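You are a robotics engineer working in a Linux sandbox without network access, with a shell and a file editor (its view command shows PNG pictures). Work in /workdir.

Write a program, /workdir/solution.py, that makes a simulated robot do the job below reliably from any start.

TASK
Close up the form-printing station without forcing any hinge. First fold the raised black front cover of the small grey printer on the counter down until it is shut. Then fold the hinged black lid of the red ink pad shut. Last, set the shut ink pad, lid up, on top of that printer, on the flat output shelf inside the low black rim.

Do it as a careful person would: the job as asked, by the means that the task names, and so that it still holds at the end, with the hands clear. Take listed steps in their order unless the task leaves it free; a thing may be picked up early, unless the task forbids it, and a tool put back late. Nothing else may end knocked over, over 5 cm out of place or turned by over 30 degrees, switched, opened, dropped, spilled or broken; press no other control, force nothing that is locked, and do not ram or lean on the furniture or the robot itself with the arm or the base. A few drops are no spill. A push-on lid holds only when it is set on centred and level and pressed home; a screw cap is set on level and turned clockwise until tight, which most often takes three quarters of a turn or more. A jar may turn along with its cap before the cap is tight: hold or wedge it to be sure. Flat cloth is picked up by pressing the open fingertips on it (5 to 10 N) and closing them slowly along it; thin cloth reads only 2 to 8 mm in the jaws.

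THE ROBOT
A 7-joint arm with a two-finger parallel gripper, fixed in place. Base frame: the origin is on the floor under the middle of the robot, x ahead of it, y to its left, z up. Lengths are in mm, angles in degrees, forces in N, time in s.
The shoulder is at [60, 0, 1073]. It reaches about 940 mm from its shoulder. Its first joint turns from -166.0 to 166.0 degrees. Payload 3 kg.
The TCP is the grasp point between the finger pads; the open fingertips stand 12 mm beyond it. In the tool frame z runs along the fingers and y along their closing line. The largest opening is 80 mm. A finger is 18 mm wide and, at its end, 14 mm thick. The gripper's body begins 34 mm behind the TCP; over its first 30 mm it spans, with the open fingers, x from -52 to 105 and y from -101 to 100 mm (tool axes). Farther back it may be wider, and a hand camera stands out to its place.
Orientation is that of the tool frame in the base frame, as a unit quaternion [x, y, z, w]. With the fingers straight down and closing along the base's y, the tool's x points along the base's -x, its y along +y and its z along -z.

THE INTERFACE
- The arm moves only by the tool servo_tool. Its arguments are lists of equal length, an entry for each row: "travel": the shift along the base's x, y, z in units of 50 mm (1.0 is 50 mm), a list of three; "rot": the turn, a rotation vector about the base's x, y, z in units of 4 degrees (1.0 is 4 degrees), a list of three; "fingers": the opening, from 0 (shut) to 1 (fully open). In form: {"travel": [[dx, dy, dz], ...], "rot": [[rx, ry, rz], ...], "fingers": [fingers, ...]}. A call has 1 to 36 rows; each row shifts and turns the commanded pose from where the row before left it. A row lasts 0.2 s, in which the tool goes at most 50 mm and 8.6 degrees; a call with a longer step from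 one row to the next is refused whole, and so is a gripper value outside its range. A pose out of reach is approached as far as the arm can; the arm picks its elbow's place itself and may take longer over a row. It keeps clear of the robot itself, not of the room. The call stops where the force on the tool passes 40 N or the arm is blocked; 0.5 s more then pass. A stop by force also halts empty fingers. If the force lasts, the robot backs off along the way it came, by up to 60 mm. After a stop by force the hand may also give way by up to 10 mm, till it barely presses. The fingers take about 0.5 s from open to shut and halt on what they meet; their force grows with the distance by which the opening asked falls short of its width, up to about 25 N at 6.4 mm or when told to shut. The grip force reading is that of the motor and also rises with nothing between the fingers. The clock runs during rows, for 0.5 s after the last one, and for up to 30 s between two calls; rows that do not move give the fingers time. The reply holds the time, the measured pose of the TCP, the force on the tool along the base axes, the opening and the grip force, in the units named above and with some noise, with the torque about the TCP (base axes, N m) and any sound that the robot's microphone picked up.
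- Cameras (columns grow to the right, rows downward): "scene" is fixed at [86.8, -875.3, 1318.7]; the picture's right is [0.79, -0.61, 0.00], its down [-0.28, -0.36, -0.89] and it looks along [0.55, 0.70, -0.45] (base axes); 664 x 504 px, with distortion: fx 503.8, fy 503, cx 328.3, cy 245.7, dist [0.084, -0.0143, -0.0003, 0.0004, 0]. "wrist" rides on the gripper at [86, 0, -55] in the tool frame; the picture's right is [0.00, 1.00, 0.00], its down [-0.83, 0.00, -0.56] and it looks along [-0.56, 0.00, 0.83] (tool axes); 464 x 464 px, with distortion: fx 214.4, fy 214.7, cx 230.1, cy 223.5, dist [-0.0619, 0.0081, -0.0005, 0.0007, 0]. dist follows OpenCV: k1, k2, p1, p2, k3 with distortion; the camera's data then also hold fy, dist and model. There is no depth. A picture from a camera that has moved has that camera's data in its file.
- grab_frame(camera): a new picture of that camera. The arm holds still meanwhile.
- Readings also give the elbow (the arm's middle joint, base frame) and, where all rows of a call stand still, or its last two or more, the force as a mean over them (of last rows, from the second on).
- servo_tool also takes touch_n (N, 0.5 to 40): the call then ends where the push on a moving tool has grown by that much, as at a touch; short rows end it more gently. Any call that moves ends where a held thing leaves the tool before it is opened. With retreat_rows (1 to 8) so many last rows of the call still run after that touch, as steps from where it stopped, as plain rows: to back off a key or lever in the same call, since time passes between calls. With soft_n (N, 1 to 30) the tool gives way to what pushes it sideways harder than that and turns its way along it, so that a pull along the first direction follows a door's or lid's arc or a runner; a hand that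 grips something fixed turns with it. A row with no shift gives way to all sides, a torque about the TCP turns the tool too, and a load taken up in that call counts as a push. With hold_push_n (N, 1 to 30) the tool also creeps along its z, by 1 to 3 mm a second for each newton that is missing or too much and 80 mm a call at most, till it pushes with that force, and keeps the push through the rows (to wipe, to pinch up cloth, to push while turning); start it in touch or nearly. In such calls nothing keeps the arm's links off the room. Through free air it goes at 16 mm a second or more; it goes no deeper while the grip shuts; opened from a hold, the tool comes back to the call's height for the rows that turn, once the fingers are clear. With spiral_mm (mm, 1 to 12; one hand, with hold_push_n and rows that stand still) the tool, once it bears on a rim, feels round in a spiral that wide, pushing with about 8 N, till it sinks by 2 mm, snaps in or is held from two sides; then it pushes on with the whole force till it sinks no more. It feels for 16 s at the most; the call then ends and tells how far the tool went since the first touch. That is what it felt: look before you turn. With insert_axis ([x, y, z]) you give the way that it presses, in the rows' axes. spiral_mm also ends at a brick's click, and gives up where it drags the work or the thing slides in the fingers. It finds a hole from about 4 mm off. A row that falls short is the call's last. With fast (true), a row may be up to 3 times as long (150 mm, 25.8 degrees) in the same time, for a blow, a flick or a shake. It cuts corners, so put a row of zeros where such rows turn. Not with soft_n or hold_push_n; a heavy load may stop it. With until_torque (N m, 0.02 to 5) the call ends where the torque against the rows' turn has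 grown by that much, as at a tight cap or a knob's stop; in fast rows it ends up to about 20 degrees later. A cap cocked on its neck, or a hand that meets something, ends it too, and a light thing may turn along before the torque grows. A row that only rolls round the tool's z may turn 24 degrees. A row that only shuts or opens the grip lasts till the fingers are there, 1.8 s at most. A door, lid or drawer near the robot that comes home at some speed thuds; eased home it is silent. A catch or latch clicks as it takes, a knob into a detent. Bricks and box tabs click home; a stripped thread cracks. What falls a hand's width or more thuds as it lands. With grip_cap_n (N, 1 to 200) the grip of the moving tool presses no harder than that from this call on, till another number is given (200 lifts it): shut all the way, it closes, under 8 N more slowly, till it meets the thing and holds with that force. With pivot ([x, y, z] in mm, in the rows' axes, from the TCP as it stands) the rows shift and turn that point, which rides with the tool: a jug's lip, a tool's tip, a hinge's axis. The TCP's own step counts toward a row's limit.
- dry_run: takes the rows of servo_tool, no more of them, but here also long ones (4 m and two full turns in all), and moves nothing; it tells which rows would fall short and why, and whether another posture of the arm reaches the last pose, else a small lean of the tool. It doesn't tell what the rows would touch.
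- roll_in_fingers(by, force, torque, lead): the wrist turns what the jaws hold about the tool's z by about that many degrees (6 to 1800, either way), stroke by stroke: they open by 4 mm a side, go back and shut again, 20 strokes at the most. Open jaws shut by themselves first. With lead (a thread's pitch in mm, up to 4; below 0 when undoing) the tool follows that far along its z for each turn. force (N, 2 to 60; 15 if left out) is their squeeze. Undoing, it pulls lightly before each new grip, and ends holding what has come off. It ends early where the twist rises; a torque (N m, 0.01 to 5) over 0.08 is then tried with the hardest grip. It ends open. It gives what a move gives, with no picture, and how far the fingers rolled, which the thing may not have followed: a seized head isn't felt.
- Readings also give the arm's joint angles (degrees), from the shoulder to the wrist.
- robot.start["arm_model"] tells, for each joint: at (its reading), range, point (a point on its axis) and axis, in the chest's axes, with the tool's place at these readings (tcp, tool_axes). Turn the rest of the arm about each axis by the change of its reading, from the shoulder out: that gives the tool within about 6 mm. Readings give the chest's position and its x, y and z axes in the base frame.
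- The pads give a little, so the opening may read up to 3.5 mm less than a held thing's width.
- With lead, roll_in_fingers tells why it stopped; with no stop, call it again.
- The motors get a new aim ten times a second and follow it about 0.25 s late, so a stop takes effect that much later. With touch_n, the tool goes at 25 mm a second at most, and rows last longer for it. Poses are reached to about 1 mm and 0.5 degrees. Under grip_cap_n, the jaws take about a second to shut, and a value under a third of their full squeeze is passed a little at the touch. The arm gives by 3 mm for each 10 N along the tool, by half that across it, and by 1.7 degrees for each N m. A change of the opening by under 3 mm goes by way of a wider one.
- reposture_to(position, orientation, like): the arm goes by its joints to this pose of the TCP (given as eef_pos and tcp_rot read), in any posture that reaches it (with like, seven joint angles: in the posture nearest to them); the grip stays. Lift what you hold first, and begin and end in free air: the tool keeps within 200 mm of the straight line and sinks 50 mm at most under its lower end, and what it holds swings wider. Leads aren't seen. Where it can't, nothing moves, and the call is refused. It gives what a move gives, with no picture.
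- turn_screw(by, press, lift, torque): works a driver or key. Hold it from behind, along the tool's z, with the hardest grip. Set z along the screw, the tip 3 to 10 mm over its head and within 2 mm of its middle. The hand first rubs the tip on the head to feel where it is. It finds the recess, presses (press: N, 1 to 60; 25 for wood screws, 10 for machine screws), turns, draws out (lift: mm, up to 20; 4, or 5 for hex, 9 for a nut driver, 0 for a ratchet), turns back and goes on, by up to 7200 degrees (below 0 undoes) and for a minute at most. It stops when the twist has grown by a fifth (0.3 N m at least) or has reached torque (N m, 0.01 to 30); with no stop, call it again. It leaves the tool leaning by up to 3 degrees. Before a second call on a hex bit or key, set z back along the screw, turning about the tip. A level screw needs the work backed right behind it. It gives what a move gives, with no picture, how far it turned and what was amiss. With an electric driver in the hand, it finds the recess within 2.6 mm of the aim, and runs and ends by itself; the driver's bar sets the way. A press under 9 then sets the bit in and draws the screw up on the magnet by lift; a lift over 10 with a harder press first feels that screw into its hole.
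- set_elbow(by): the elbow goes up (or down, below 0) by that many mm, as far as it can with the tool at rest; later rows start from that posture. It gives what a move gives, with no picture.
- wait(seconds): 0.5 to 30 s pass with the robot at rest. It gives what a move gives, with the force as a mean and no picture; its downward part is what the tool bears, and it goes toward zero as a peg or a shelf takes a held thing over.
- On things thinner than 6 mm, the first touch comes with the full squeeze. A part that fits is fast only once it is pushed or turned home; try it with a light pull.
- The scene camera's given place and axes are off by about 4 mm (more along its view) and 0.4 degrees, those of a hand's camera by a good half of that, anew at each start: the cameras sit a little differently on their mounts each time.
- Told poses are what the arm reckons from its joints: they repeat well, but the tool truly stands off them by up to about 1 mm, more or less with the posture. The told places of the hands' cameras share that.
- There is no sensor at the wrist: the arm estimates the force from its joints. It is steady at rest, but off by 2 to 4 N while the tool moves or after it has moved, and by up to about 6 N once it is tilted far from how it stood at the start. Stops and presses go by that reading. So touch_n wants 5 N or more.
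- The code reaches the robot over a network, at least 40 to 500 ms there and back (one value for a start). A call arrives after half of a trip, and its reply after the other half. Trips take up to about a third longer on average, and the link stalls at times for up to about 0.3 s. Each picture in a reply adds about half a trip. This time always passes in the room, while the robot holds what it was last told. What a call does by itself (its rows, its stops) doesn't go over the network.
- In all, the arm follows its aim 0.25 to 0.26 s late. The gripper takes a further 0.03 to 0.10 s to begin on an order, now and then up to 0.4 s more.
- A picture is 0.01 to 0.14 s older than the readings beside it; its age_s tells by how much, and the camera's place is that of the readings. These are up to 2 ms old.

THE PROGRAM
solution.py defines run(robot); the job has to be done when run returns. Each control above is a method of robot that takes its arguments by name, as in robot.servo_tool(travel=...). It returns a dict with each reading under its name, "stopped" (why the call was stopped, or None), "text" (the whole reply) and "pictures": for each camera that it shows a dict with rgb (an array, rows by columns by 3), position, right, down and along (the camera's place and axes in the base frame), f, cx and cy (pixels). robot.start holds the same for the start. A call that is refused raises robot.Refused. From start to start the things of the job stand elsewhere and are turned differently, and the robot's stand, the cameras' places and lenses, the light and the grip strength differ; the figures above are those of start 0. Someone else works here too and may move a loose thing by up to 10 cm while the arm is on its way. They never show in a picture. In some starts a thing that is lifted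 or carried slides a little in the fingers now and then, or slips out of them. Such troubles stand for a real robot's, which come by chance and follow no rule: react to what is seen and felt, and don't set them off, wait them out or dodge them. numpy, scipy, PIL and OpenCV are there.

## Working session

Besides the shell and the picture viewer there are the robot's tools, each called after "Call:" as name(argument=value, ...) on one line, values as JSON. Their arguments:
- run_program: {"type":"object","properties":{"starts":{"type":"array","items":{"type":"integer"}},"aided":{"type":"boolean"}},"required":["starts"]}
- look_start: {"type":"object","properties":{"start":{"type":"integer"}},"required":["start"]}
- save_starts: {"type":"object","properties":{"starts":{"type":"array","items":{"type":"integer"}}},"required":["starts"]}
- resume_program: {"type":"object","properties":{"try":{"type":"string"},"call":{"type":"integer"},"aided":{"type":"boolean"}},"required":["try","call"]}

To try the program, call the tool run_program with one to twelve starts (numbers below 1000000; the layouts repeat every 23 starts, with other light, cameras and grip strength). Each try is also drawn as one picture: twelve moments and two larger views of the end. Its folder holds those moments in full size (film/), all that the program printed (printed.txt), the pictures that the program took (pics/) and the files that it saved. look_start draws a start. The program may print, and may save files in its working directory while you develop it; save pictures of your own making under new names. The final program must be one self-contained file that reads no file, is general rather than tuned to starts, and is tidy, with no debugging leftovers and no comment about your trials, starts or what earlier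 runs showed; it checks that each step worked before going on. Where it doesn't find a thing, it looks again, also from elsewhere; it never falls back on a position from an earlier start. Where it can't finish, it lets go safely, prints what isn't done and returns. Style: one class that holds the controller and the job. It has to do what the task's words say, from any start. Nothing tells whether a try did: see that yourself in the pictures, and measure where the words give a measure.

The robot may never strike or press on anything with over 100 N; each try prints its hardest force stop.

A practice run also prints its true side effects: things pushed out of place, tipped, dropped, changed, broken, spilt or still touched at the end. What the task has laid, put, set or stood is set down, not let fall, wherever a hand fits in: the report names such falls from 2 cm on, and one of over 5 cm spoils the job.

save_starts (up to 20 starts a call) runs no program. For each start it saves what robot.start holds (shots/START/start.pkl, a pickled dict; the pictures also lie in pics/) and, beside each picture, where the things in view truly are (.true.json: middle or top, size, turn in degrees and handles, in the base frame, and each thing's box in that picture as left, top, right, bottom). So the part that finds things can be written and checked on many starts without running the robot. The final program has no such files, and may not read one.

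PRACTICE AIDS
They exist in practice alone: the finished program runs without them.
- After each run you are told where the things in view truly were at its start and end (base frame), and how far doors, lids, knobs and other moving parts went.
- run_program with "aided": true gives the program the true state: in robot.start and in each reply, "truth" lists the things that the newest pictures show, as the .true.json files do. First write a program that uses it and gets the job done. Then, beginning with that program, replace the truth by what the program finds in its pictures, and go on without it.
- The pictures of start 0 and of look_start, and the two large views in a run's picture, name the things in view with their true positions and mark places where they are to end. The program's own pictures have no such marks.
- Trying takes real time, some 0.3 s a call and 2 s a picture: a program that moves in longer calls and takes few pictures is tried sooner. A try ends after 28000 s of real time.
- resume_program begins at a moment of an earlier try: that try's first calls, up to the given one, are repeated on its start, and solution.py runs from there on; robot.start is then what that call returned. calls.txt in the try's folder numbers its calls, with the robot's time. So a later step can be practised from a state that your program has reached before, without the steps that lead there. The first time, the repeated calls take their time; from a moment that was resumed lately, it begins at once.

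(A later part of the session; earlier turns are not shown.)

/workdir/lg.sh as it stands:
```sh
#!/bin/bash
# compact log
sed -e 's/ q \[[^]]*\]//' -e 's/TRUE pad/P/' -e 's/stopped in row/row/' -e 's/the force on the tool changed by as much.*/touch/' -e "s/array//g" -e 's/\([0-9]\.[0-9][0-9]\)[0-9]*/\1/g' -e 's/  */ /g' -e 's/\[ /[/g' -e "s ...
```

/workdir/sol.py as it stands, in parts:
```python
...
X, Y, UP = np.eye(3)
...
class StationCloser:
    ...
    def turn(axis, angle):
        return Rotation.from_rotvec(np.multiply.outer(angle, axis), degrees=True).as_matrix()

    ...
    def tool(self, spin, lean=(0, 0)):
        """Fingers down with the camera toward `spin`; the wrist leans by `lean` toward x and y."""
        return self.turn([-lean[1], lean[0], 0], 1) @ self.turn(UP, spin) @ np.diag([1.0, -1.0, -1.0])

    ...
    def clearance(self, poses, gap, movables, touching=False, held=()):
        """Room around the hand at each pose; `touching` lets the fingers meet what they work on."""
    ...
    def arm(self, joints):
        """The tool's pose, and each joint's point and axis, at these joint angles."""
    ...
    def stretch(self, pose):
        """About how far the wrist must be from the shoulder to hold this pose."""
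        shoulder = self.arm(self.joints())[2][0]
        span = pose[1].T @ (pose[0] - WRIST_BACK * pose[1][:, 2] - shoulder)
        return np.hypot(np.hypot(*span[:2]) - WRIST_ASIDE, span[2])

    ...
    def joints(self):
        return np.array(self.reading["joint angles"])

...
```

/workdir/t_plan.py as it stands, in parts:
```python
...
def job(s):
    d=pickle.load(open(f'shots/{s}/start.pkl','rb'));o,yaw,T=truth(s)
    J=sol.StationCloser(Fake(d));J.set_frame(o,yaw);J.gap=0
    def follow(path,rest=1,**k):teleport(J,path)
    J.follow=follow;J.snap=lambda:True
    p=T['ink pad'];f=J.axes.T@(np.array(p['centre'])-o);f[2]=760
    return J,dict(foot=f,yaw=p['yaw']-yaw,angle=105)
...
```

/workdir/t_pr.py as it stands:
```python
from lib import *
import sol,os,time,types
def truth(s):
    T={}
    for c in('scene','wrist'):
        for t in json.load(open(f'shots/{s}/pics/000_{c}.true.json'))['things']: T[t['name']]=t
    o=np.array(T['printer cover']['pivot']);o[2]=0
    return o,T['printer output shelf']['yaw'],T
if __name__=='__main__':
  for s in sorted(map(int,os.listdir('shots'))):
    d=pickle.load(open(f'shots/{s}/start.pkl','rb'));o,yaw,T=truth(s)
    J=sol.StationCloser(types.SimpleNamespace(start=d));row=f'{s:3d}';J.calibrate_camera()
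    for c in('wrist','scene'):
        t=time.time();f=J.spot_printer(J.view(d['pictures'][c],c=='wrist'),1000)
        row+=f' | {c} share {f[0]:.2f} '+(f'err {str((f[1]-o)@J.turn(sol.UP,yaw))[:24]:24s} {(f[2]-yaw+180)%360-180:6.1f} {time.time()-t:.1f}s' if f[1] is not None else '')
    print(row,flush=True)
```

Call:
run_program(starts=[3,27,30,31,32,33,34,36], aided=true)

```text
start 3: the program ran to its end; ended at 148 s after 52 calls; force stops 0; side effects: none; picture: runs/012_start3/film.png
truly, at the start (base frame, mm): printer cover middle [340.0, 722.0, 937.0], turned to 80.0 degrees (shut 0.0, open 135.0); ink pad lid middle [357.0, 505.0, 802.0], turned to 105.1 degrees (shut 0.0, open 178.0); ink pad middle [400.0, 533.0, 766.0], turned 123.0 degrees; printer output shelf top [205.0, 856.0, 931.0], turned -45.0 degrees; printer power switch middle [248.0, 581.0, 789.0], turned to -12.0 degrees (shut -12.0, open 12.0)
truly, at the end (base frame, mm): printer cover middle [320.0, 743.0, 871.0], turned to -0.0 degrees (shut 0.0, open 135.0); ink pad lid middle [192.0, 833.0, 945.0], turned to -0.0 degrees (shut 0.0, open 178.0); ink pad middle [192.0, 833.0, 937.0], turned 45.0 degrees; printer output shelf top [205.0, 856.0, 931.0], turned -45.0 degrees; form printer middle [284.0, 795.0, 857.0], turned -45.0 degrees; paper guide middle [305.0, 648.0, 813.0], slid to 0.0 (shut 0.0, open 34.0); printer power switch middle [248.0, 581.0, 789.0], turned to -12.0 degrees (shut -12.0, open 12.0); print key middle [318.0, 997.0, 932.0], slid to -0.0 (shut 0.0, open 2.0); form printer plug middle [303.0, 1103.0, 1060.0], turned -45.0 degrees; copy key middle [-290.0, 728.0, 986.0], slid to -0.0 (shut 0.0, open 2.0); form printer cord middle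 [287.0, 1082.0, 859.0]
truly, parts that move: printer cover turns from 0 (shut) to 135 (open) degrees: 80 at the start, -0 to 80 on the way, -0 at the end; ink pad lid turns from 0 (shut) to 178 (open) degrees: 105.1 at the start, -0 to 105.1 on the way, -0 at the end; printer power switch turns from -12 (shut) to 12 (open) degrees: -12 at the start, -12 to -12 on the way, -12 at the end; copy key slides from 0 (shut) to 2 (open) mm: -0 at the start, -0 to -0 on the way, -0 at the end; paper guide slides from 0 (shut) to 34 (open) mm: 0 at the start, 0 to 0 on the way, 0 at the end; print key slides from 0 (shut) to 2 (open) mm: -0 at the start, -0 to -0 on the way, -0 at the end; copier lid turns from 0 (shut) to 80 (open) degrees: -0 at the start, -0 to -0 on the way, -0 at the end
Done: the cover and the ink pad are shut, and the pad lies on the output shelf.

start 27: the program ran to its end; ended at 117 s after 41 calls; force stops 0; side effects: ink pad tipped; ink pad was dropped, not set down; picture: runs/012_start27/film.png
truly, at the start (base frame, mm): printer cover middle [482.0, 652.0, 937.0], turned to 80.0 degrees (shut 0.0, open 135.0); ink pad lid middle [560.0, 453.0, 802.0], turned to 105.1 degrees (shut 0.0, open 178.0); ink pad middle [512.0, 471.0, 766.0], turned -111.0 degrees; printer output shelf top [346.0, 785.0, 931.0], turned -45.0 degrees
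truly, at the end (base frame, mm): printer cover middle [462.0, 672.0, 871.0], turned to -0.0 degrees (shut 0.0, open 135.0); ink pad lid middle [281.0, 378.0, 554.0], turned to -0.0 degrees (shut 0.0, open 178.0); ink pad middle [281.0, 377.0, 562.0], turned -33.0 degrees; printer output shelf top [346.0, 785.0, 931.0], turned -45.0 degrees; paper guide middle [447.0, 577.0, 813.0], slid to 0.0 (shut 0.0, open 34.0); printer power switch middle [390.0, 510.0, 789.0], turned to -12.0 degrees (shut -12.0, open 12.0); form printer middle [426.0, 724.0, 857.0], turned -45.0 degrees; print key middle [460.0, 926.0, 932.0], slid to -0.0 (shut 0.0, open 2.0); wad of forms middle [730.0, 570.0, 1014.0], turned -45.0 degrees; top sheet of the pile middle [736.0, 575.0, 1030.0], its own corners [[561.0, 591.0, 1005.0], [740.0, 401.0, 1056.0], [910.0, 559.0, 1058.0], [729.0, 752.0, 1027.0]], 100% lying open; wad of forms middle [726.0, 579.0, 944.0], turned -45.0 degrees; wad of forms middle [742.0, 582.0, 999.0], turned -45.0 degrees; wad of forms middle [737.0, 581.0, 986.0], turned -45.0 degrees; wad of forms middle [730.0, 578.0, 970.0], turned -45.0 degrees; wad of forms middle [726.0, 579.0, 922.0], turned -45.0 degrees; fish skin crisp middle [609.0, 390.0, 797.0], turned -110.0 degrees
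truly, parts that move: printer cover turns from 0 (shut) to 135 (open) degrees: 80 at the start, -0 to 80 on the way, -0 at the end; ink pad lid turns from 0 (shut) to 178 (open) degrees: 105.1 at the start, -0 to 105.1 on the way, -0 at the end; paper guide slides from 0 (shut) to 34 (open) mm: 0 at the start, 0 to 0 on the way, 0 at the end; printer power switch turns from -12 (shut) to 12 (open) degrees: -12 at the start, -12 to -12 on the way, -12 at the end; print key slides from 0 (shut) to 2 (open) mm: -0 at the start, -0 to -0 on the way, -0 at the end
Stopped: the ink pad isn't to be seen. Not done: set the ink pad on the shelf.

start 30: the program ran to its end; ended at 179 s after 61 calls; force stops 0; side effects: none; picture: runs/012_start30/film.png
truly, at the start (base frame, mm): printer cover middle [411.0, 652.0, 937.0], turned to 80.0 degrees (shut 0.0, open 135.0); ink pad lid middle [530.0, 463.0, 802.0], turned to 105.1 degrees (shut 0.0, open 178.0); ink pad middle [479.0, 473.0, 766.0], turned -101.0 degrees; printer output shelf top [275.0, 785.0, 931.0], turned -45.0 degrees; printer power switch middle [319.0, 510.0, 789.0], turned to -12.0 degrees (shut -12.0, open 12.0); paper guide middle [376.0, 578.0, 813.0], slid to 0.0 (shut 0.0, open 34.0)
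truly, at the end (base frame, mm): printer cover middle [391.0, 672.0, 871.0], turned to -0.0 degrees (shut 0.0, open 135.0); ink pad lid middle [280.0, 779.0, 945.0], turned to 0.0 degrees (shut 0.0, open 178.0); ink pad middle [280.0, 779.0, 937.0], turned -135.0 degrees; printer output shelf top [275.0, 785.0, 931.0], turned -45.0 degrees; form printer middle [355.0, 724.0, 857.0], turned -45.0 degrees; print key middle [389.0, 926.0, 932.0], slid to -0.0 (shut 0.0, open 2.0); form printer plug middle [374.0, 1032.0, 1060.0], turned -45.0 degrees; paper guide middle [376.0, 578.0, 813.0], slid to 0.0 (shut 0.0, open 34.0); wad of forms middle [659.0, 570.0, 1014.0], turned -45.0 degrees; printer power switch middle [319.0, 510.0, 789.0], turned to -12.0 degrees (shut -12.0, open 12.0); form printer cord middle [358.0, 1011.0, 859.0]; top sheet of the pile middle [665.0, 575.0, 1030.0], its own corners [[490.0, 591.0, 1005.0], [669.0, 401.0, 1056.0], [839.0, 559.0, 1058.0], [658.0, 752.0, 1027.0]], 100% lying open; wad of forms middle [671.0, 582.0, 999.0], turned -45.0 degrees; wad of forms middle [666.0, 581.0, 986.0], turned -45.0 degrees; wad of forms middle [655.0, 579.0, 944.0], turned -45.0 degrees; wad of forms middle [659.0, 578.0, 970.0], turned -45.0 degrees
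truly, parts that move: printer cover turns from 0 (shut) to 135 (open) degrees: 80 at the start, -0 to 80 on the way, -0 at the end; ink pad lid turns from 0 (shut) to 178 (open) degrees: 105.1 at the start, -0 to 105.2 on the way, 0 at the end; printer power switch turns from -12 (shut) to 12 (open) degrees: -12 at the start, -12 to -12 on the way, -12 at the end; paper guide slides from 0 (shut) to 34 (open) mm: 0 at the start, 0 to 0 on the way, 0 at the end; print key slides from 0 (shut) to 2 (open) mm: -0 at the start, -0 to -0 on the way, -0 at the end; copier lid turns from 0 (shut) to 80 (open) degrees: -0 at the start, -0 to -0 on the way, -0 at the end
Done: the cover and the ink pad are shut, and the pad lies on the output shelf.

start 31: the program ran to its end; ended at 129 s after 47 calls; force stops 0; side effects: none; picture: runs/012_start31/film.png
truly, at the start (base frame, mm): printer cover middle [270.0, -752.0, 937.0], turned to 80.0 degrees (shut 0.0, open 135.0); ink pad lid middle [143.0, -673.0, 802.0], turned to 105.1 degrees (shut 0.0, open 178.0); ink pad middle [92.0, -674.0, 766.0], turned -89.0 degrees; printer output shelf top [460.0, -750.0, 931.0], turned 180.0 degrees; copy key middle [720.0, -310.0, 986.0], slid to -0.0 (shut 0.0, open 2.0)
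truly, at the end (base frame, mm): printer cover middle [298.0, -752.0, 871.0], turned to -0.0 degrees (shut 0.0, open 135.0); ink pad lid middle [451.0, -751.0, 945.0], turned to -0.0 degrees (shut 0.0, open 178.0); ink pad middle [451.0, -751.0, 937.0], turned -90.0 degrees; printer output shelf top [460.0, -750.0, 931.0], turned 180.0 degrees; form printer middle [361.0, -763.0, 857.0], turned 180.0 degrees; paper guide middle [242.0, -674.0, 813.0], slid to 0.0 (shut 0.0, open 34.0); printer power switch middle [235.0, -586.0, 789.0], turned to -12.0 degrees (shut -12.0, open 12.0); print key middle [480.0, -930.0, 932.0], slid to -0.0 (shut 0.0, open 2.0); form printer plug middle [565.0, -994.0, 1060.0], turned 180.0 degrees; copy key middle [720.0, -310.0, 986.0], slid to -0.0 (shut 0.0, open 2.0); form printer cord middle [561.0, -969.0, 859.0]
truly, parts that move: printer cover turns from 0 (shut) to 135 (open) degrees: 80 at the start, -0 to 80 on the way, -0 at the end; ink pad lid turns from 0 (shut) to 178 (open) degrees: 105.1 at the start, -0 to 105.1 on the way, -0 at the end; copy key slides from 0 (shut) to 2 (open) mm: -0 at the start, -0 to -0 on the way, -0 at the end; paper guide slides from 0 (shut) to 34 (open) mm: 0 at the start, 0 to 0 on the way, 0 at the end; print key slides from 0 (shut) to 2 (open) mm: -0 at the start, -0 to -0 on the way, -0 at the end; printer power switch turns from -12 (shut) to 12 (open) degrees: -12 at the start, -12 to -12 on the way, -12 at the end
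Done: the cover and the ink pad are shut, and the pad lies on the output shelf.

start 32: the program ran to its end; ended at 123 s after 47 calls; force stops 0; side effects: none; picture: runs/012_start32/film.png
truly, at the start (base frame, mm): printer cover middle [340.0, 722.0, 937.0], turned to 80.0 degrees (shut 0.0, open 135.0); ink pad lid middle [341.0, 550.0, 802.0], turned to 105.1 degrees (shut 0.0, open 178.0); ink pad middle [390.0, 533.0, 766.0], turned 71.0 degrees; printer output shelf top [205.0, 856.0, 931.0], turned -45.0 degrees; printer power switch middle [248.0, 581.0, 789.0], turned to -12.0 degrees (shut -12.0, open 12.0)
truly, at the end (base frame, mm): printer cover middle [320.0, 743.0, 871.0], turned to -0.0 degrees (shut 0.0, open 135.0); ink pad lid middle [193.0, 833.0, 945.0], turned to 0.1 degrees (shut 0.0, open 178.0); ink pad middle [193.0, 833.0, 937.0], turned 45.0 degrees; printer output shelf top [205.0, 856.0, 931.0], turned -45.0 degrees; form printer middle [284.0, 795.0, 857.0], turned -45.0 degrees; paper guide middle [305.0, 648.0, 813.0], slid to 0.0 (shut 0.0, open 34.0); printer power switch middle [248.0, 581.0, 789.0], turned to -12.0 degrees (shut -12.0, open 12.0); print key middle [318.0, 997.0, 932.0], slid to -0.0 (shut 0.0, open 2.0); form printer plug middle [303.0, 1103.0, 1060.0], turned -45.0 degrees; copy key middle [-290.0, 728.0, 986.0], slid to -0.0 (shut 0.0, open 2.0); form printer cord middle [287.0, 1082.0, 859.0]
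truly, parts that move: printer cover turns from 0 (shut) to 135 (open) degrees: 80 at the start, -0 to 80 on the way, -0 at the end; ink pad lid turns from 0 (shut) to 178 (open) degrees: 105.1 at the start, -0 to 105.1 on the way, 0.1 at the end; printer power switch turns from -12 (shut) to 12 (open) degrees: -12 at the start, -12 to -12 on the way, -12 at the end; paper guide slides from 0 (shut) to 34 (open) mm: 0 at the start, 0 to 0 on the way, 0 at the end; print key slides from 0 (shut) to 2 (open) mm: -0 at the start, -0 to -0 on the way, -0 at the end; copier lid turns from 0 (shut) to 80 (open) degrees: -0 at the start, -0 to -0 on the way, -0 at the end; copy key slides from 0 (shut) to 2 (open) mm: -0 at the start, -0 to -0 on the way, -0 at the end
Done: the cover and the ink pad are shut, and the pad lies on the output shelf.

start 33: the program ran to its end; ended at 139 s after 47 calls; force stops 0; side effects: none; picture: runs/012_start33/film.png
truly, at the start (base frame, mm): printer cover middle [752.0, 170.0, 937.0], turned to 80.0 degrees (shut 0.0, open 135.0); ink pad lid middle [648.0, 54.0, 802.0], turned to 105.1 degrees (shut 0.0, open 178.0); ink pad middle [662.0, 4.0, 766.0], turned 15.0 degrees; printer output shelf top [750.0, 360.0, 931.0], turned -90.0 degrees; fish skin crisp middle [569.0, -172.0, 784.0], turned -144.0 degrees; fish skin crisp middle [605.0, -159.0, 793.0], turned 162.0 degrees; fish skin crisp middle [577.0, -164.0, 781.0], turned -137.0 degrees; wrapped sweet middle [595.0, -269.0, 788.0], turned -132.0 degrees; fish skin crisp middle [641.0, -194.0, 799.0], turned 166.0 degrees; fish skin crisp middle [608.0, -175.0, 784.0], turned 178.0 degrees; fish skin crisp middle [625.0, -120.0, 798.0],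 turned -153.0 degrees; wrapped sweet middle [582.0, -281.0, 779.0], turned -172.0 degrees; fish skin crisp middle [639.0, -154.0, 797.0], turned -148.0 degrees; fish skin crisp middle [656.0, -161.0, 803.0], turned -153.0 degrees; wrapped sweet middle [636.0, -262.0, 794.0], turned 161.0 degrees; fish skin crisp middle [631.0, -166.0, 789.0], turned 172.0 degrees
truly, at the end (base frame, mm): printer cover middle [752.0, 198.0, 871.0], turned to -0.0 degrees (shut 0.0, open 135.0); ink pad lid middle [750.0, 352.0, 945.0], turned to 0.0 degrees (shut 0.0, open 178.0); ink pad middle [750.0, 352.0, 937.0], turned 0.0 degrees; printer output shelf top [750.0, 360.0, 931.0], turned -90.0 degrees; form printer middle [763.0, 261.0, 857.0], turned -90.0 degrees; print key middle [930.0, 380.0, 932.0], slid to -0.0 (shut 0.0, open 2.0); form printer plug middle [994.0, 465.0, 1060.0], turned -90.0 degrees; paper guide middle [674.0, 142.0, 813.0], slid to 0.0 (shut 0.0, open 34.0); wad of forms middle [869.0, -64.0, 1014.0], turned -90.0 degrees; printer power switch middle [586.0, 135.0, 789.0], turned to -12.0 degrees (shut -12.0, open 12.0); top sheet of the pile middle [877.0, -64.0, 1030.0], its own corners [[765.0, 71.0, 1005.0], [757.0, -190.0, 1056.0], [988.0, -198.0, 1058.0], [997.0, 66.0, 1027.0]], 100% lying open; form printer cord middle [969.0, 461.0, 859.0]; wad of forms middle [886.0, -64.0, 999.0], turned -90.0 degrees; wad of forms middle [882.0, -61.0, 986.0], turned -90.0 degrees; wad of forms middle [872.0, -54.0, 944.0], turned -90.0 degrees; wad of forms middle [875.0, -58.0, 970.0], turned -90.0 degrees
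truly, parts that move: printer cover turns from 0 (shut) to 135 (open) degrees: 80 at the start, -0 to 80 on the way, -0 at the end; ink pad lid turns from 0 (shut) to 178 (open) degrees: 105.1 at the start, -0 to 105.1 on the way, 0 at the end; paper guide slides from 0 (shut) to 34 (open) mm: 0 at the start, 0 to 0 on the way, 0 at the end; print key slides from 0 (shut) to 2 (open) mm: -0 at the start, -0 to -0 on the way, -0 at the end; printer power switch turns from -12 (shut) to 12 (open) degrees: -12 at the start, -12 to -12 on the way, -12 at the end
Done: the cover and the ink pad are shut, and the pad lies on the output shelf.

start 34: the program ran to its end; ended at 138 s after 48 calls; force stops 0; side effects: none; picture: runs/012_start34/film.png
truly, at the start (base frame, mm): printer cover middle [341.0, 722.0, 937.0], turned to 80.0 degrees (shut 0.0, open 135.0); ink pad lid middle [341.0, 516.0, 802.0], turned to 105.1 degrees (shut 0.0, open 178.0); ink pad middle [385.0, 543.0, 766.0], turned 122.0 degrees; printer output shelf top [205.0, 856.0, 931.0], turned -45.0 degrees
truly, at the end (base frame, mm): printer cover middle [320.0, 743.0, 871.0], turned to -0.0 degrees (shut 0.0, open 135.0); ink pad lid middle [210.0, 850.0, 945.0], turned to -0.0 degrees (shut 0.0, open 178.0); ink pad middle [210.0, 850.0, 937.0], turned 45.0 degrees; printer output shelf top [205.0, 856.0, 931.0], turned -45.0 degrees; form printer middle [284.0, 795.0, 857.0], turned -45.0 degrees; paper guide middle [305.0, 648.0, 813.0], slid to 0.0 (shut 0.0, open 34.0); printer power switch middle [248.0, 581.0, 789.0], turned to -12.0 degrees (shut -12.0, open 12.0); print key middle [318.0, 997.0, 932.0], slid to -0.0 (shut 0.0, open 2.0); form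 printer plug middle [303.0, 1102.0, 1060.0], turned -45.0 degrees; form printer cord middle [288.0, 1082.0, 859.0]
truly, parts that move: printer cover turns from 0 (shut) to 135 (open) degrees: 80 at the start, -0 to 80 on the way, -0 at the end; ink pad lid turns from 0 (shut) to 178 (open) degrees: 105.1 at the start, -0 to 105.1 on the way, -0 at the end; paper guide slides from 0 (shut) to 34 (open) mm: 0 at the start, 0 to 0 on the way, 0 at the end; printer power switch turns from -12 (shut) to 12 (open) degrees: -12 at the start, -12 to -12 on the way, -12 at the end; print key slides from 0 (shut) to 2 (open) mm: -0 at the start, -0 to -0 on the way, -0 at the end
Done: the cover and the ink pad are shut, and the pad lies on the output shelf.

start 36: the program ran to its end; ended at 130 s after 46 calls; force stops 0; side effects: none; picture: runs/012_start36/film.png
truly, at the start (base frame, mm): printer cover middle [752.0, 170.0, 937.0], turned to 80.0 degrees (shut 0.0, open 135.0); ink pad lid middle [650.0, -29.0, 802.0], turned to 105.1 degrees (shut 0.0, open 178.0); ink pad middle [640.0, 22.0, 766.0], turned -169.0 degrees; printer output shelf top [750.0, 360.0, 931.0], turned -90.0 degrees; printer power switch middle [586.0, 135.0, 789.0], turned to -12.0 degrees (shut -12.0, open 12.0); copy key middle [310.0, 620.0, 986.0], slid to -0.0 (shut 0.0, open 2.0); paper guide middle [674.0, 142.0, 813.0], slid to 0.0 (shut 0.0, open 34.0)
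truly, at the end (base frame, mm): printer cover middle [752.0, 198.0, 871.0], turned to -0.0 degrees (shut 0.0, open 135.0); ink pad lid middle [748.0, 352.0, 945.0], turned to -0.0 degrees (shut 0.0, open 178.0); ink pad middle [748.0, 352.0, 937.0], turned -180.0 degrees; printer output shelf top [750.0, 360.0, 931.0], turned -90.0 degrees; form printer middle [763.0, 261.0, 857.0], turned -90.0 degrees; print key middle [930.0, 380.0, 932.0], slid to -0.0 (shut 0.0, open 2.0); form printer plug middle [994.0, 465.0, 1060.0], turned -90.0 degrees; paper guide middle [674.0, 142.0, 813.0], slid to 0.0 (shut 0.0, open 34.0); wad of forms middle [869.0, -64.0, 1014.0], turned -90.0 degrees; printer power switch middle [586.0, 135.0, 789.0], turned to -12.0 degrees (shut -12.0, open 12.0); form printer cord middle [969.0, 461.0, 859.0]; top sheet of the pile middle [877.0, -64.0, 1030.0], its own corners [[765.0, 71.0, 1005.0], [757.0, -190.0, 1056.0], [988.0, -198.0, 1058.0], [997.0, 66.0, 1027.0]], 100% lying open; wad of forms middle [886.0, -64.0, 999.0], turned -90.0 degrees; wad of forms middle [882.0, -61.0, 986.0], turned -90.0 degrees; wad of forms middle [872.0, -54.0, 944.0], turned -90.0 degrees; wad of forms middle [875.0, -58.0, 970.0], turned -90.0 degrees
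truly, parts that move: printer cover turns from 0 (shut) to 135 (open) degrees: 80 at the start, -0 to 80 on the way, -0 at the end; ink pad lid turns from 0 (shut) to 178 (open) degrees: 105.1 at the start, -0 to 105.1 on the way, -0 at the end; printer power switch turns from -12 (shut) to 12 (open) degrees: -12 at the start, -12 to -12 on the way, -12 at the end; copy key slides from 0 (shut) to 2 (open) mm: -0 at the start, -0 to -0 on the way, -0 at the end; paper guide slides from 0 (shut) to 34 (open) mm: 0 at the start, 0 to 0 on the way, 0 at the end; print key slides from 0 (shut) to 2 (open) mm: -0 at the start, -0 to -0 on the way, -0 at the end; copier lid turns from 0 (shut) to 80 (open) degrees: -0 at the start, -0 to -0 on the way, -0 at the end
Done: the cover and the ink pad are shut, and the pad lies on the output shelf.
```

```bash
cd /workdir && ./lg.sh 012_start27 190 | tail -n +20 | cut -c1-175 | head -24; for s in 3 30 31 32 33 34 36; do echo == $s; ./lg.sh 012_start$s 230 | grep -E "stayed False|^plan|grasp|left|HEARD|fold False" | sed 's/ t[0-9.]* n[0-9]* {touch_n: 5} at.*lid/lid/; s/foot: //; s/tilt.*cov -0.0$//' | tail -n +2; done
```

```text
 t54.6 n7 {touch_n: 8} at [288.3 -68.1 836.2] F [-2.2 -0.8 1. ] gap 0.0 P [203.8 -105.1 766. ] yaw -66 tilt 0 lid 105.1 cov -0.0 
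stayed True {foot: ([204.2, -104.7, 760. ]), yaw: 294.54, angle: 104.0, share: 0.73} P [203.8 -105.1 766. ] yaw -66 tilt 0 lid 105.1 cov -0.0
 t63.6 n37 {touch_n: 9} at [185.9 -113.1 796.3] F [-0.5 1.3 0.7] gap 0.0 P [200.2 -107.2 766. ] yaw -66 tilt 0 lid 6.4 cov -0.0 
 t68.8 n31 {touch_n: 5} at [185.9 -112.4 790.4] F [-0.8 1.1 2.7] gap 0.0 P [200.2 -107.2 766. ] yaw -66 tilt 0 lid -0.0 cov -0.0 HEARD thud STOP row 23: touch
 t70.5 n5 at [190.8 -113.5 839.8] F [-0.3 1.3 1.2] gap 0.0 P [200.2 -107.2 766. ] yaw -66 tilt 0 lid -0.0 cov -0.0 
fold True shut pose [186. -113.5 790.9]
 t75.2 n18 at [165.9 -160.4 915.6] F [-2. 1.1 -0.5] gap 0.0 P [200.2 -107.2 766. ] yaw -66 tilt 0 lid -0.0 cov -0.0 
spot_pad {foot: ([201.8, -106.8, 760. ]), yaw: 113.61, angle: 0, share: 0.9} P [200.2 -107.2 766. ] yaw -66 tilt 0 lid -0.0 cov -0.0
grasp (([-20., 0., 16.]), ([0.4, 0. , -0.9]), ([0.9, 0. , 0.4]), ([-127., 0., 931.]), 7.5) best room 7.5 0.3 s
 t78.2 n1 at [165.9 -160.4 915.6] F [-2.1 0.9 -0.3] gap 80.0 P [200.2 -107.2 766. ] yaw -66 tilt 0 lid -0.0 cov -0.0 
 t82.0 n14 at [217.1 -141.5 817. ] F [0.5 0.9 -0.3] gap 80.0 P [200.2 -107.2 766. ] yaw -66 tilt 0 lid -0.0 cov -0.0 
stayed True {foot: ([200.6, -106.5, 760. ]), yaw: 113.68, angle: 0, share: 0.9} P [200.2 -107.2 766. ] yaw -66 tilt 0 lid -0.0 cov -0.0
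 t83.4 n2 at [213.2 -134.8 799.4] F [0.1 -0. 0.2] gap 80.0 P [200.2 -107.2 766. ] yaw -66 tilt 0 lid -0.0 cov -0.0 
 t86.0 n9 {touch_n: 7} at [208.3 -125.4 776. ] F [1.3 0.7 1.8] gap 80.0 P [200.2 -107.2 766. ] yaw -66 tilt 0 lid -0.0 cov -0.0 
 t87.6 n1 at [208.3 -125.4 775.9] F [1.6 0.8 1.9] gap 71.7 P [199.5 -106.5 766. ] yaw -66 tilt 0 lid -0.0 cov -0.0 
 t89.4 n5 at [208.6 -125.7 815.5] F [-1.9 1.3 -2.6] gap 71.7 P [200.2 -107.2 805. ] yaw -66 tilt 0 lid 0.0 cov -0.0 
 t91.7 n35 at [208.3 -126.5 908.6] F [-0.8 0.7 1. ] gap 0.0 P [106.5 -334.8 562. ] yaw 12 tilt 178 lid -0.0 cov -0.0 HEARD thud STOP row 9: the held thing left the tool; the c
 t93.5 n4 at [254.6 -183.7 909.4] F [-0.7 0.4 -0.3] gap 0.0 P [106.5 -334.8 562. ] yaw 12 tilt 178 lid -0.0 cov -0.0 
spot_pad {foot: ([168.1, -109.3, 760. ]), yaw: 89.76, angle: 0, share: 0.45} P [106.5 -334.8 562. ] yaw 12 tilt 178 lid -0.0 cov -0.0
 t98.0 n14 at [-62.6 -129. 1080.9] F [1.5 1.5 -0.1] gap 0.0 P [106.5 -334.8 562. ] yaw 12 tilt 178 lid -0.0 cov -0.0 
spot_pad {foot: ([-128.9, -133.3, 931. ]), yaw: -1.36, angle: 0, share: 0.31} P [106.5 -334.8 562. ] yaw 12 tilt 178 lid -0.0 cov -0.0
 t102.6 n14 at [221.6 -225.3 882.3] F [1.8 1.7 0.6] gap 0.0 P [106.5 -334.8 562. ] yaw 12 tilt 178 lid -0.0 cov -0.0 
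spot_pad {foot: ([164.9, -114.7, 760. ]), yaw: 89.79, angle: 0, share: 0.40} P [106.5 -334.8 562. ] yaw 12 tilt 178 lid -0.0 cov -0.0
 t107.2 n14 at [-93.6 -169.3 1053.4] F [0.3 0.4 -0.9] gap 0.0 P [106.5 -334.8 562. ] yaw 12 tilt 178 lid -0.0 cov -0.0 
== 3
lid 105.1 cov -0.0 HEARD thud STOP row 19: touch
plan {room: 14, how: (0, 300, ([0., 0.]), ([-0., -24.]), 14)} 1.8 s
grasp None best room -2.8 0.0 s
plan {worth: 10.13} 0.0 s
grasp (([0., 0., 16.]), ([0.4, 0. , -0.9]), ([0.9, 0. , 0.4]), ([-127., -25., 931.]), 11.9) best room 13.5 0.5 s
== 30
lid 105.1 cov -0.0 HEARD thud STOP row 20: touch
plan {room: 12, how: (0, 270, ([-0., -35.]), ([8.5, -8.5]), 12)} 2.5 s
stayed False {([235.3, -67.1, 760. ]), yaw: 314.38, angle: 104.0, share: 0.08} P [162.4 -74.8 766. ] yaw -68 
fold False shut pose [212.5 -90.9 791. ]
plan {room: 14, how: (30, 285, ([-0., -12.]), ([24., 0.]), 14)} 2.7 s
grasp None best room -12.5 0.1 s
plan {worth: -0.91} 0.0 s
grasp None best room 2.3 0.1 s
plan {worth: 15.95} 0.0 s
grasp (([-20. , 0. , 16.1]), ([0.5, -0. , -0.9]), ([-0.9, 0. , -0.5]), ([-127., 0., 931.]), 6.2) best room 6.2 0.3 s
== 31
lid 105.1 cov -0.0 HEARD thud STOP row 16: touch
plan {room: 10.85, how: (0, 270, ([8.5, -8.5]), ([-8.5, -8.5]), 12)} 1.9 s
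lid -0.0 cov -0.0 HEARD thud STOP row 17: touch
grasp None best room -4.9 0.1 s
plan {worth: 10.54} 0.0 s
grasp (([0. , 0. , 16.1]), ([0.5, 0. , -0.9]), ([0.9, 0. , 0.5]), ([-127., 0., 931.]), 7.7) best room 8.9 0.3 s
== 32
lid 105.1 cov -0.0 HEARD thud STOP row 19: touch
plan {room: 10.54, how: (0, 30, ([-8.5, -8.5]), ([-0., -24.]), 14)} 1.9 s
lid -0.0 cov -0.0 HEARD thud STOP row 19: touch
grasp None best room 1.5 0.0 s
plan {worth: 10.13} 0.0 s
grasp (([-20. , 0. , 15.7]), ([0.3, 0. , -0.9]), ([0.9, 0. , 0.3]), ([-127., -25., 931.]), 13.2) best room 17.0 0.2 s
== 33
plan {room: 12, how: (-30, 30, ([-0., -12.]), ([-8.5, -8.5]), 12)} 2.5 s
lid -0.0 cov -0.0 HEARD thud STOP row 20: touch
grasp None best room 2.9 0.1 s
plan {worth: 10.13} 0.0 s
grasp (([-20. , 0. , 15.3]), ([0.3, -0. , -1. ]), ([-1. , 0. , -0.3]), ([-127., 0., 931.]), 14.3) best room 14.3 3.1 s
== 34
plan {room: 12.15, how: (0, 45, ([0., 0.]), ([-0., -24.]), 14)} 2.2 s
lid -0.0 cov -0.0 HEARD thud STOP row 23: touch
grasp None best room 5.7 0.0 s
plan {worth: 10.13} 0.0 s
grasp (([0. , 0. , 16.1]), ([0.5, 0. , -0.9]), ([0.9, 0. , 0.5]), ([-127., 0., 931.]), 13.7) best room 15.7 0.6 s
== 36
lid 105.1 cov -0.0 HEARD thud STOP row 22: touch
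plan {room: 14, how: (0, 285, ([0., 0.]), ([12., 0.]), 14)} 2.3 s
lid -0.0 cov -0.0 HEARD thud STOP row 19: touch
grasp None best room -2.9 0.1 s
plan {worth: 14.59} 0.0 s
grasp (([-20. , 0. , 16.1]), ([0.5, -0. , -0.9]), ([-0.9, 0. , -0.5]), ([-127., 0., 931.]), 13.6) best room 13.6 0.4 s
```

View /workdir/runs/012_start27/film.png

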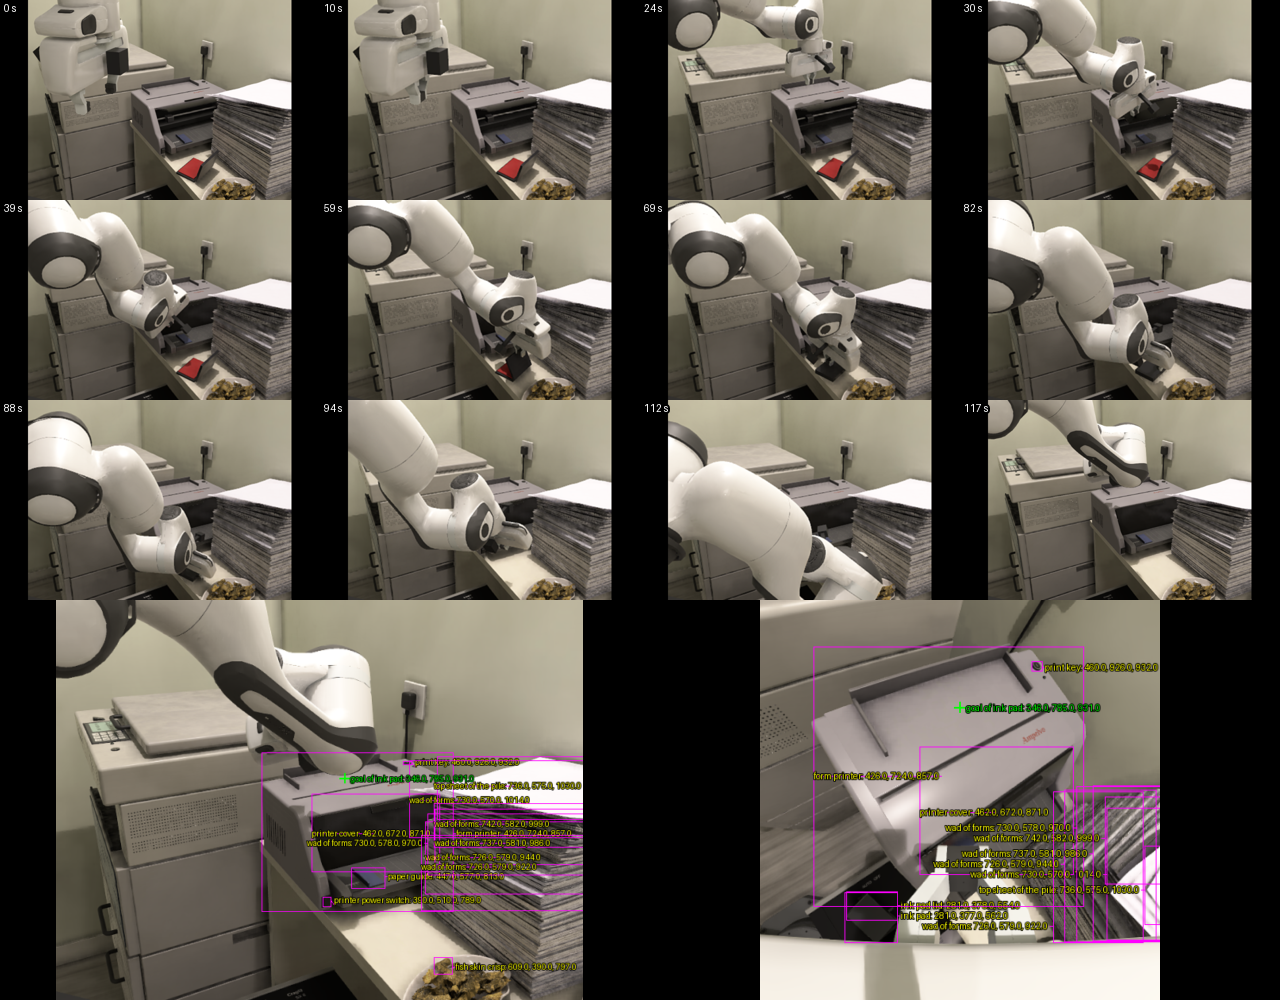

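```bash
cd /workdir && grep -nE "8[5-9]\.|9[0-2]\." runs/012_start27/calls.txt; grep "t91.7" runs/012_start27/log.txt | cut -c1-60; ls runs/012_start27 runs/012_start27/film; cat > solution.py <<'E'
def run(robot):
    for i in range(1):
        r=robot.servo_tool(travel=[[0,0,13.6/50]]*7+[[0,0,0]],rot=[[0,0,0]]*8,fingers=[0]*8)
        print(r['text'][:600])
        print([t for t in r['truth'] if t['name']=='ink pad'])
E
```

```text
26:26 86.0 s servo_tool
27:27 87.6 s servo_tool
28:28 89.4 s servo_tool
29:29 91.7 s servo_tool
  t91.7 n35  at [ 208.3 -126.5  908.6] err [ 335.3 -106.5  -
runs/012_start27:
calls.txt
film
film.png
log.txt
pics
printed.txt
solution.py
start.pkl
views.pkl

runs/012_start27/film:
00_0s.png
01_10s.png
02_24s.png
03_30s.png
04_39s.png
05_59s.png
06_69s.png
07_82s.png
08_88s.png
09_94s.png
10_112s.png
11_117s.png
```

Call:
resume_program(try="012_start27", call=28, aided=true)

```text
start 27: the program ran to its end; ended at 92 s after 1 calls; force stops 0; side effects: ink pad tipped; ink pad was dropped, not set down; ink pad was let fall 24 cm into its place; picture: runs/013_start27/film.png
truly, at the start (base frame, mm): printer cover middle [482.0, 652.0, 937.0], turned to 80.0 degrees (shut 0.0, open 135.0); ink pad lid middle [560.0, 453.0, 802.0], turned to 105.1 degrees (shut 0.0, open 178.0); ink pad middle [512.0, 471.0, 766.0], turned -111.0 degrees; printer output shelf top [346.0, 785.0, 931.0], turned -45.0 degrees
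truly, at the end (base frame, mm): printer cover middle [462.0, 672.0, 871.0], turned to -0.0 degrees (shut 0.0, open 135.0); ink pad lid middle [328.0, 383.0, 552.0], turned to -0.0 degrees (shut 0.0, open 178.0); ink pad middle [328.0, 383.0, 560.0], turned 18.0 degrees; paper guide middle [447.0, 577.0, 813.0], slid to 0.0 (shut 0.0, open 34.0); fish skin crisp middle [609.0, 390.0, 797.0], turned -110.0 degrees; printer power switch middle [390.0, 510.0, 789.0], turned to -12.0 degrees (shut -12.0, open 12.0); fish skin crisp middle [598.0, 357.0, 798.0], turned -108.0 degrees; fish skin crisp middle [609.0, 371.0, 790.0], turned -117.0 degrees; fish skin crisp middle [631.0, 397.0, 792.0], turned -104.0 degrees; fish skin crisp middle [630.0, 369.0, 802.0], turned -127.0 degrees; fish skin crisp middle [626.0, 398.0, 779.0], turned -134.0 degrees; fish skin crisp middle [591.0, 335.0, 781.0], turned -96.0 degrees; fish skin crisp middle [615.0, 345.0, 789.0], turned -127.0 degrees; fish skin crisp middle [633.0, 360.0, 790.0], turned -119.0 degrees; fish skin crisp middle [623.0, 365.0, 774.0], turned -121.0 degrees; fish skin crisp middle [631.0, 343.0, 797.0], turned -103.0 degrees
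truly, parts that move: printer cover turns from 0 (shut) to 135 (open) degrees: 80 at the start, -0 to 80 on the way, -0 at the end; ink pad lid turns from 0 (shut) to 178 (open) degrees: 105.1 at the start, -0 to 105.1 on the way, -0 at the end; paper guide slides from 0 (shut) to 34 (open) mm: 0 at the start, 0 to 0 on the way, 0 at the end; printer power switch turns from -12 (shut) to 12 (open) degrees: -12 at the start, -12 to -12 on the way, -12 at the end; print key slides from 0 (shut) to 2 (open) mm: -0 at the start, -0 to -0 on the way, -0 at the end
time: 91.6
eef_pos: [500.8, 453.5, 908.4]
tcp_rot: [0.807, 0.548, 0.181, -0.125]
contact_force: [1.2, 1.6, 0.0]
moment: [-0.07, -0.06, -0.2]
finger_gap: 0.0
finger_force: 23.2
joint angles: [-13.3, 38.9, 55.8, 121.4, -52.8, 19.8, -170.5]
elbow: [304.0, 13.0, 1289.8]
joints allow a turn about the tool's z of: [360.0, -50.0]
chest position: [-0.0, 0.0, 1072.9]
chest axes: [[1.0, 0.0, 0.0], [0.0, 1.0, 0.0], [0.0, 0.0, 1.0]]
heard: thud
stopped in row 8: the held thing left the tool; the commanded pose is now the measured one
[{'name': 'ink pad', 'centre': [328.0, 383.0, 560.0], 'size': [110.0, 72.0, 11.0], 'yaw': 18.0, 'tilt': 180, 'foot_top_z': [554.0, 566.0]}]
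```

```bash
cd /workdir && cat > solution.py <<'E'
def run(robot):
    for i in range(16):
        r=robot.servo_tool(travel=[[0,0,8/50]],rot=[[0,0,0]],fingers=[0])
        t=[t for t in r['truth'] if t['name']=='ink pad']
        print(r['time'],r['eef_pos'],r['finger_gap'],r['finger_force'],[(x['centre'],x['tilt'],x['yaw']) for x in t],r['stopped'])
        if r['stopped']:break
E
```

```text
(no output)
```

Call:
resume_program(try="012_start27", call=28, aided=true)

```text
start 27: the program ran to its end; ended at 93 s after 4 calls; force stops 0; side effects: ink pad tipped; ink pad was dropped, not set down; ink pad was let fall 20 cm into its place; picture: runs/014_start27/film.png
truly, at the start (base frame, mm): printer cover middle [482.0, 652.0, 937.0], turned to 80.0 degrees (shut 0.0, open 135.0); ink pad lid middle [560.0, 453.0, 802.0], turned to 105.1 degrees (shut 0.0, open 178.0); ink pad middle [512.0, 471.0, 766.0], turned -111.0 degrees; printer output shelf top [346.0, 785.0, 931.0], turned -45.0 degrees
truly, at the end (base frame, mm): printer cover middle [462.0, 672.0, 871.0], turned to -0.0 degrees (shut 0.0, open 135.0); ink pad middle [367.0, 313.0, 560.0], turned 41.0 degrees; fish skin crisp middle [609.0, 390.0, 797.0], turned -110.0 degrees; printer power switch middle [390.0, 510.0, 789.0], turned to -12.0 degrees (shut -12.0, open 12.0); paper guide middle [447.0, 577.0, 813.0], slid to 0.0 (shut 0.0, open 34.0); fish skin crisp middle [598.0, 357.0, 798.0], turned -108.0 degrees; fish skin crisp middle [609.0, 371.0, 790.0], turned -117.0 degrees; fish skin crisp middle [631.0, 397.0, 792.0], turned -104.0 degrees; fish skin crisp middle [626.0, 398.0, 779.0], turned -134.0 degrees; fish skin crisp middle [630.0, 369.0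, 802.0], turned -127.0 degrees; fish skin crisp middle [591.0, 335.0, 781.0], turned -96.0 degrees; fish skin crisp middle [623.0, 365.0, 774.0], turned -121.0 degrees; fish skin crisp middle [615.0, 345.0, 789.0], turned -127.0 degrees; fish skin crisp middle [655.0, 426.0, 775.0], turned -175.0 degrees; fish skin crisp middle [633.0, 360.0, 790.0], turned -119.0 degrees; fish skin crisp middle [659.0, 401.0, 782.0], turned -125.0 degrees
truly, parts that move: printer cover turns from 0 (shut) to 135 (open) degrees: 80 at the start, -0 to 80 on the way, -0 at the end; ink pad lid turns from 0 (shut) to 178 (open) degrees: 105.1 at the start, 0 to 105.1 on the way, -0 at the end; printer power switch turns from -12 (shut) to 12 (open) degrees: -12 at the start, -12 to -12 on the way, -12 at the end; paper guide slides from 0 (shut) to 34 (open) mm: 0 at the start, 0 to 0 on the way, 0 at the end
90.1 [501.2, 452.9, 824.0] 71.7 29.5 [([508.0, 472.0, 814.0], 0, -111.0)] None
90.9 [500.6, 453.3, 832.0] 71.7 29.2 [([507.0, 472.0, 822.0], 0, -111.0)] None
91.7 [500.9, 453.0, 840.6] 72.3 0.2 [([490.0, 437.0, 778.0], 11, -119.0)] None
92.9 [500.8, 453.3, 848.3] 0.0 23.0 [([367.0, 313.0, 560.0], 180, 41.0)] stopped in row 1: the held thing left the tool; the commanded pose is now the measured one
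```

```bash
cd /workdir && export OMP_NUM_THREADS=1 OPENBLAS_NUM_THREADS=1 && cat > t18.py <<'E'
from t_plan import *
seen=set()
for s in range(23):
    J,_=job(s);sh=J.arm(J.joints())[2][0];key=tuple((sh[:2]/5).round())
    if key in seen:continue
    seen.add(key);row=f'{s} shoulder {sh[:2].round()} '
    for y in (-48,-56):
      for tilt in (0,15,25,30,35,40):
        best=[]
        for side,yaw,sg in sol.itertools.product((0,180),(90,-90),(1,-1)):
            R=J.tool(side)@J.turn(Y,tilt*sg);p=np.array([0,0,1.5+12*abs(R[2,2])+8.5*abs(R[2,0])]);A=J.turn(UP,yaw)
            pose=(np.array([-125,y,931])+A@p,A@R);best.append((round(J.stretch(pose)),round(J.clearance([pose],80,[],True)[0])))
        best.sort();row+=f' {tilt}:{best[0][0]}/{max(b[1] for b in best if b[0]<=best[0][0]+1)}'
      row+=' |'
    print(row)
P=J.arm(J.joints())[2];print(np.linalg.norm(P[3]-P[0])+np.linalg.norm(P[4]-P[3]))
E
python t18.py
```

```text
0 shoulder [ 182. -708.]  0:644/4 15:596/4 25:568/4 30:556/4 35:546/4 40:537/3 | 0:637/4 15:589/4 25:561/4 30:549/4 35:539/4 40:530/3 |
1 shoulder [ 374. -740.]  0:769/4 15:726/4 25:702/4 30:691/4 35:681/4 40:672/3 | 0:763/4 15:720/4 25:695/4 30:684/4 35:675/4 40:666/3 |
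2 shoulder [ 314. -800.]  0:787/4 15:741/4 25:715/4 30:703/4 35:693/4 40:684/3 | 0:780/4 15:734/4 25:708/4 30:697/4 35:687/4 40:678/3 |
3 shoulder [ 367. -708.]  0:739/4 15:697/4 25:672/4 30:662/4 35:652/4 40:643/3 | 0:733/4 15:691/4 25:666/4 30:656/4 35:646/4 40:638/3 |
4 shoulder [ 216. -758.]  0:704/4 15:656/4 25:629/4 30:617/4 35:607/4 40:598/3 | 0:697/4 15:649/4 25:622/4 30:610/4 35:600/4 40:591/3 |
5 shoulder [ 381. -708.]  0:748/4 15:706/4 25:682/4 30:671/4 35:661/4 40:653/3 | 0:742/4 15:700/4 25:676/4 30:665/4 35:655/4 40:647/3 |
6 shoulder [ 324. -690.]  0:700/4 15:657/4 25:632/4 30:621/4 35:611/4 40:602/3 | 0:694/4 15:650/4 25:625/4 30:614/4 35:605/4 40:596/3 |
7 shoulder [ 266. -708.]  0:684/4 15:638/4 25:612/4 30:600/4 35:590/4 40:581/3 | 0:677/4 15:631/4 25:605/4 30:594/4 35:583/4 40:575/3 |
8 shoulder [ 264. -750.]  0:719/4 15:672/4 25:646/4 30:634/4 35:624/4 40:615/3 | 0:712/4 15:666/4 25:639/4 30:627/4 35:617/4 40:608/3 |
10 shoulder [ 224. -690.]  0:648/4 15:601/4 25:574/4 30:562/4 35:552/4 40:543/3 | 0:641/4 15:594/4 25:567/4 30:555/4 35:545/4 40:536/3 |
14 shoulder [ 366. -707.]  0:738/4 15:696/4 25:671/4 30:661/4 35:651/4 40:642/3 | 0:732/4 15:690/4 25:665/4 30:654/4 35:645/4 40:636/3 |
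16 shoulder [ 316. -757.]  0:751/4 15:706/4 25:681/4 30:669/4 35:659/4 40:650/3 | 0:745/4 15:700/4 25:674/4 30:663/4 35:653/4 40:644/3 |
17 shoulder [ 314. -750.]  0:744/4 15:699/4 25:673/4 30:662/4 35:652/4 40:643/3 | 0:737/4 15:693/4 25:667/4 30:656/4 35:646/4 40:637/3 |
21 shoulder [ 324. -740.]  0:741/4 15:696/4 25:671/4 30:660/4 35:650/4 40:641/3 | 0:734/4 15:690/4 25:664/4 30:653/4 35:643/4 40:635/3 |
719.300214221082
```

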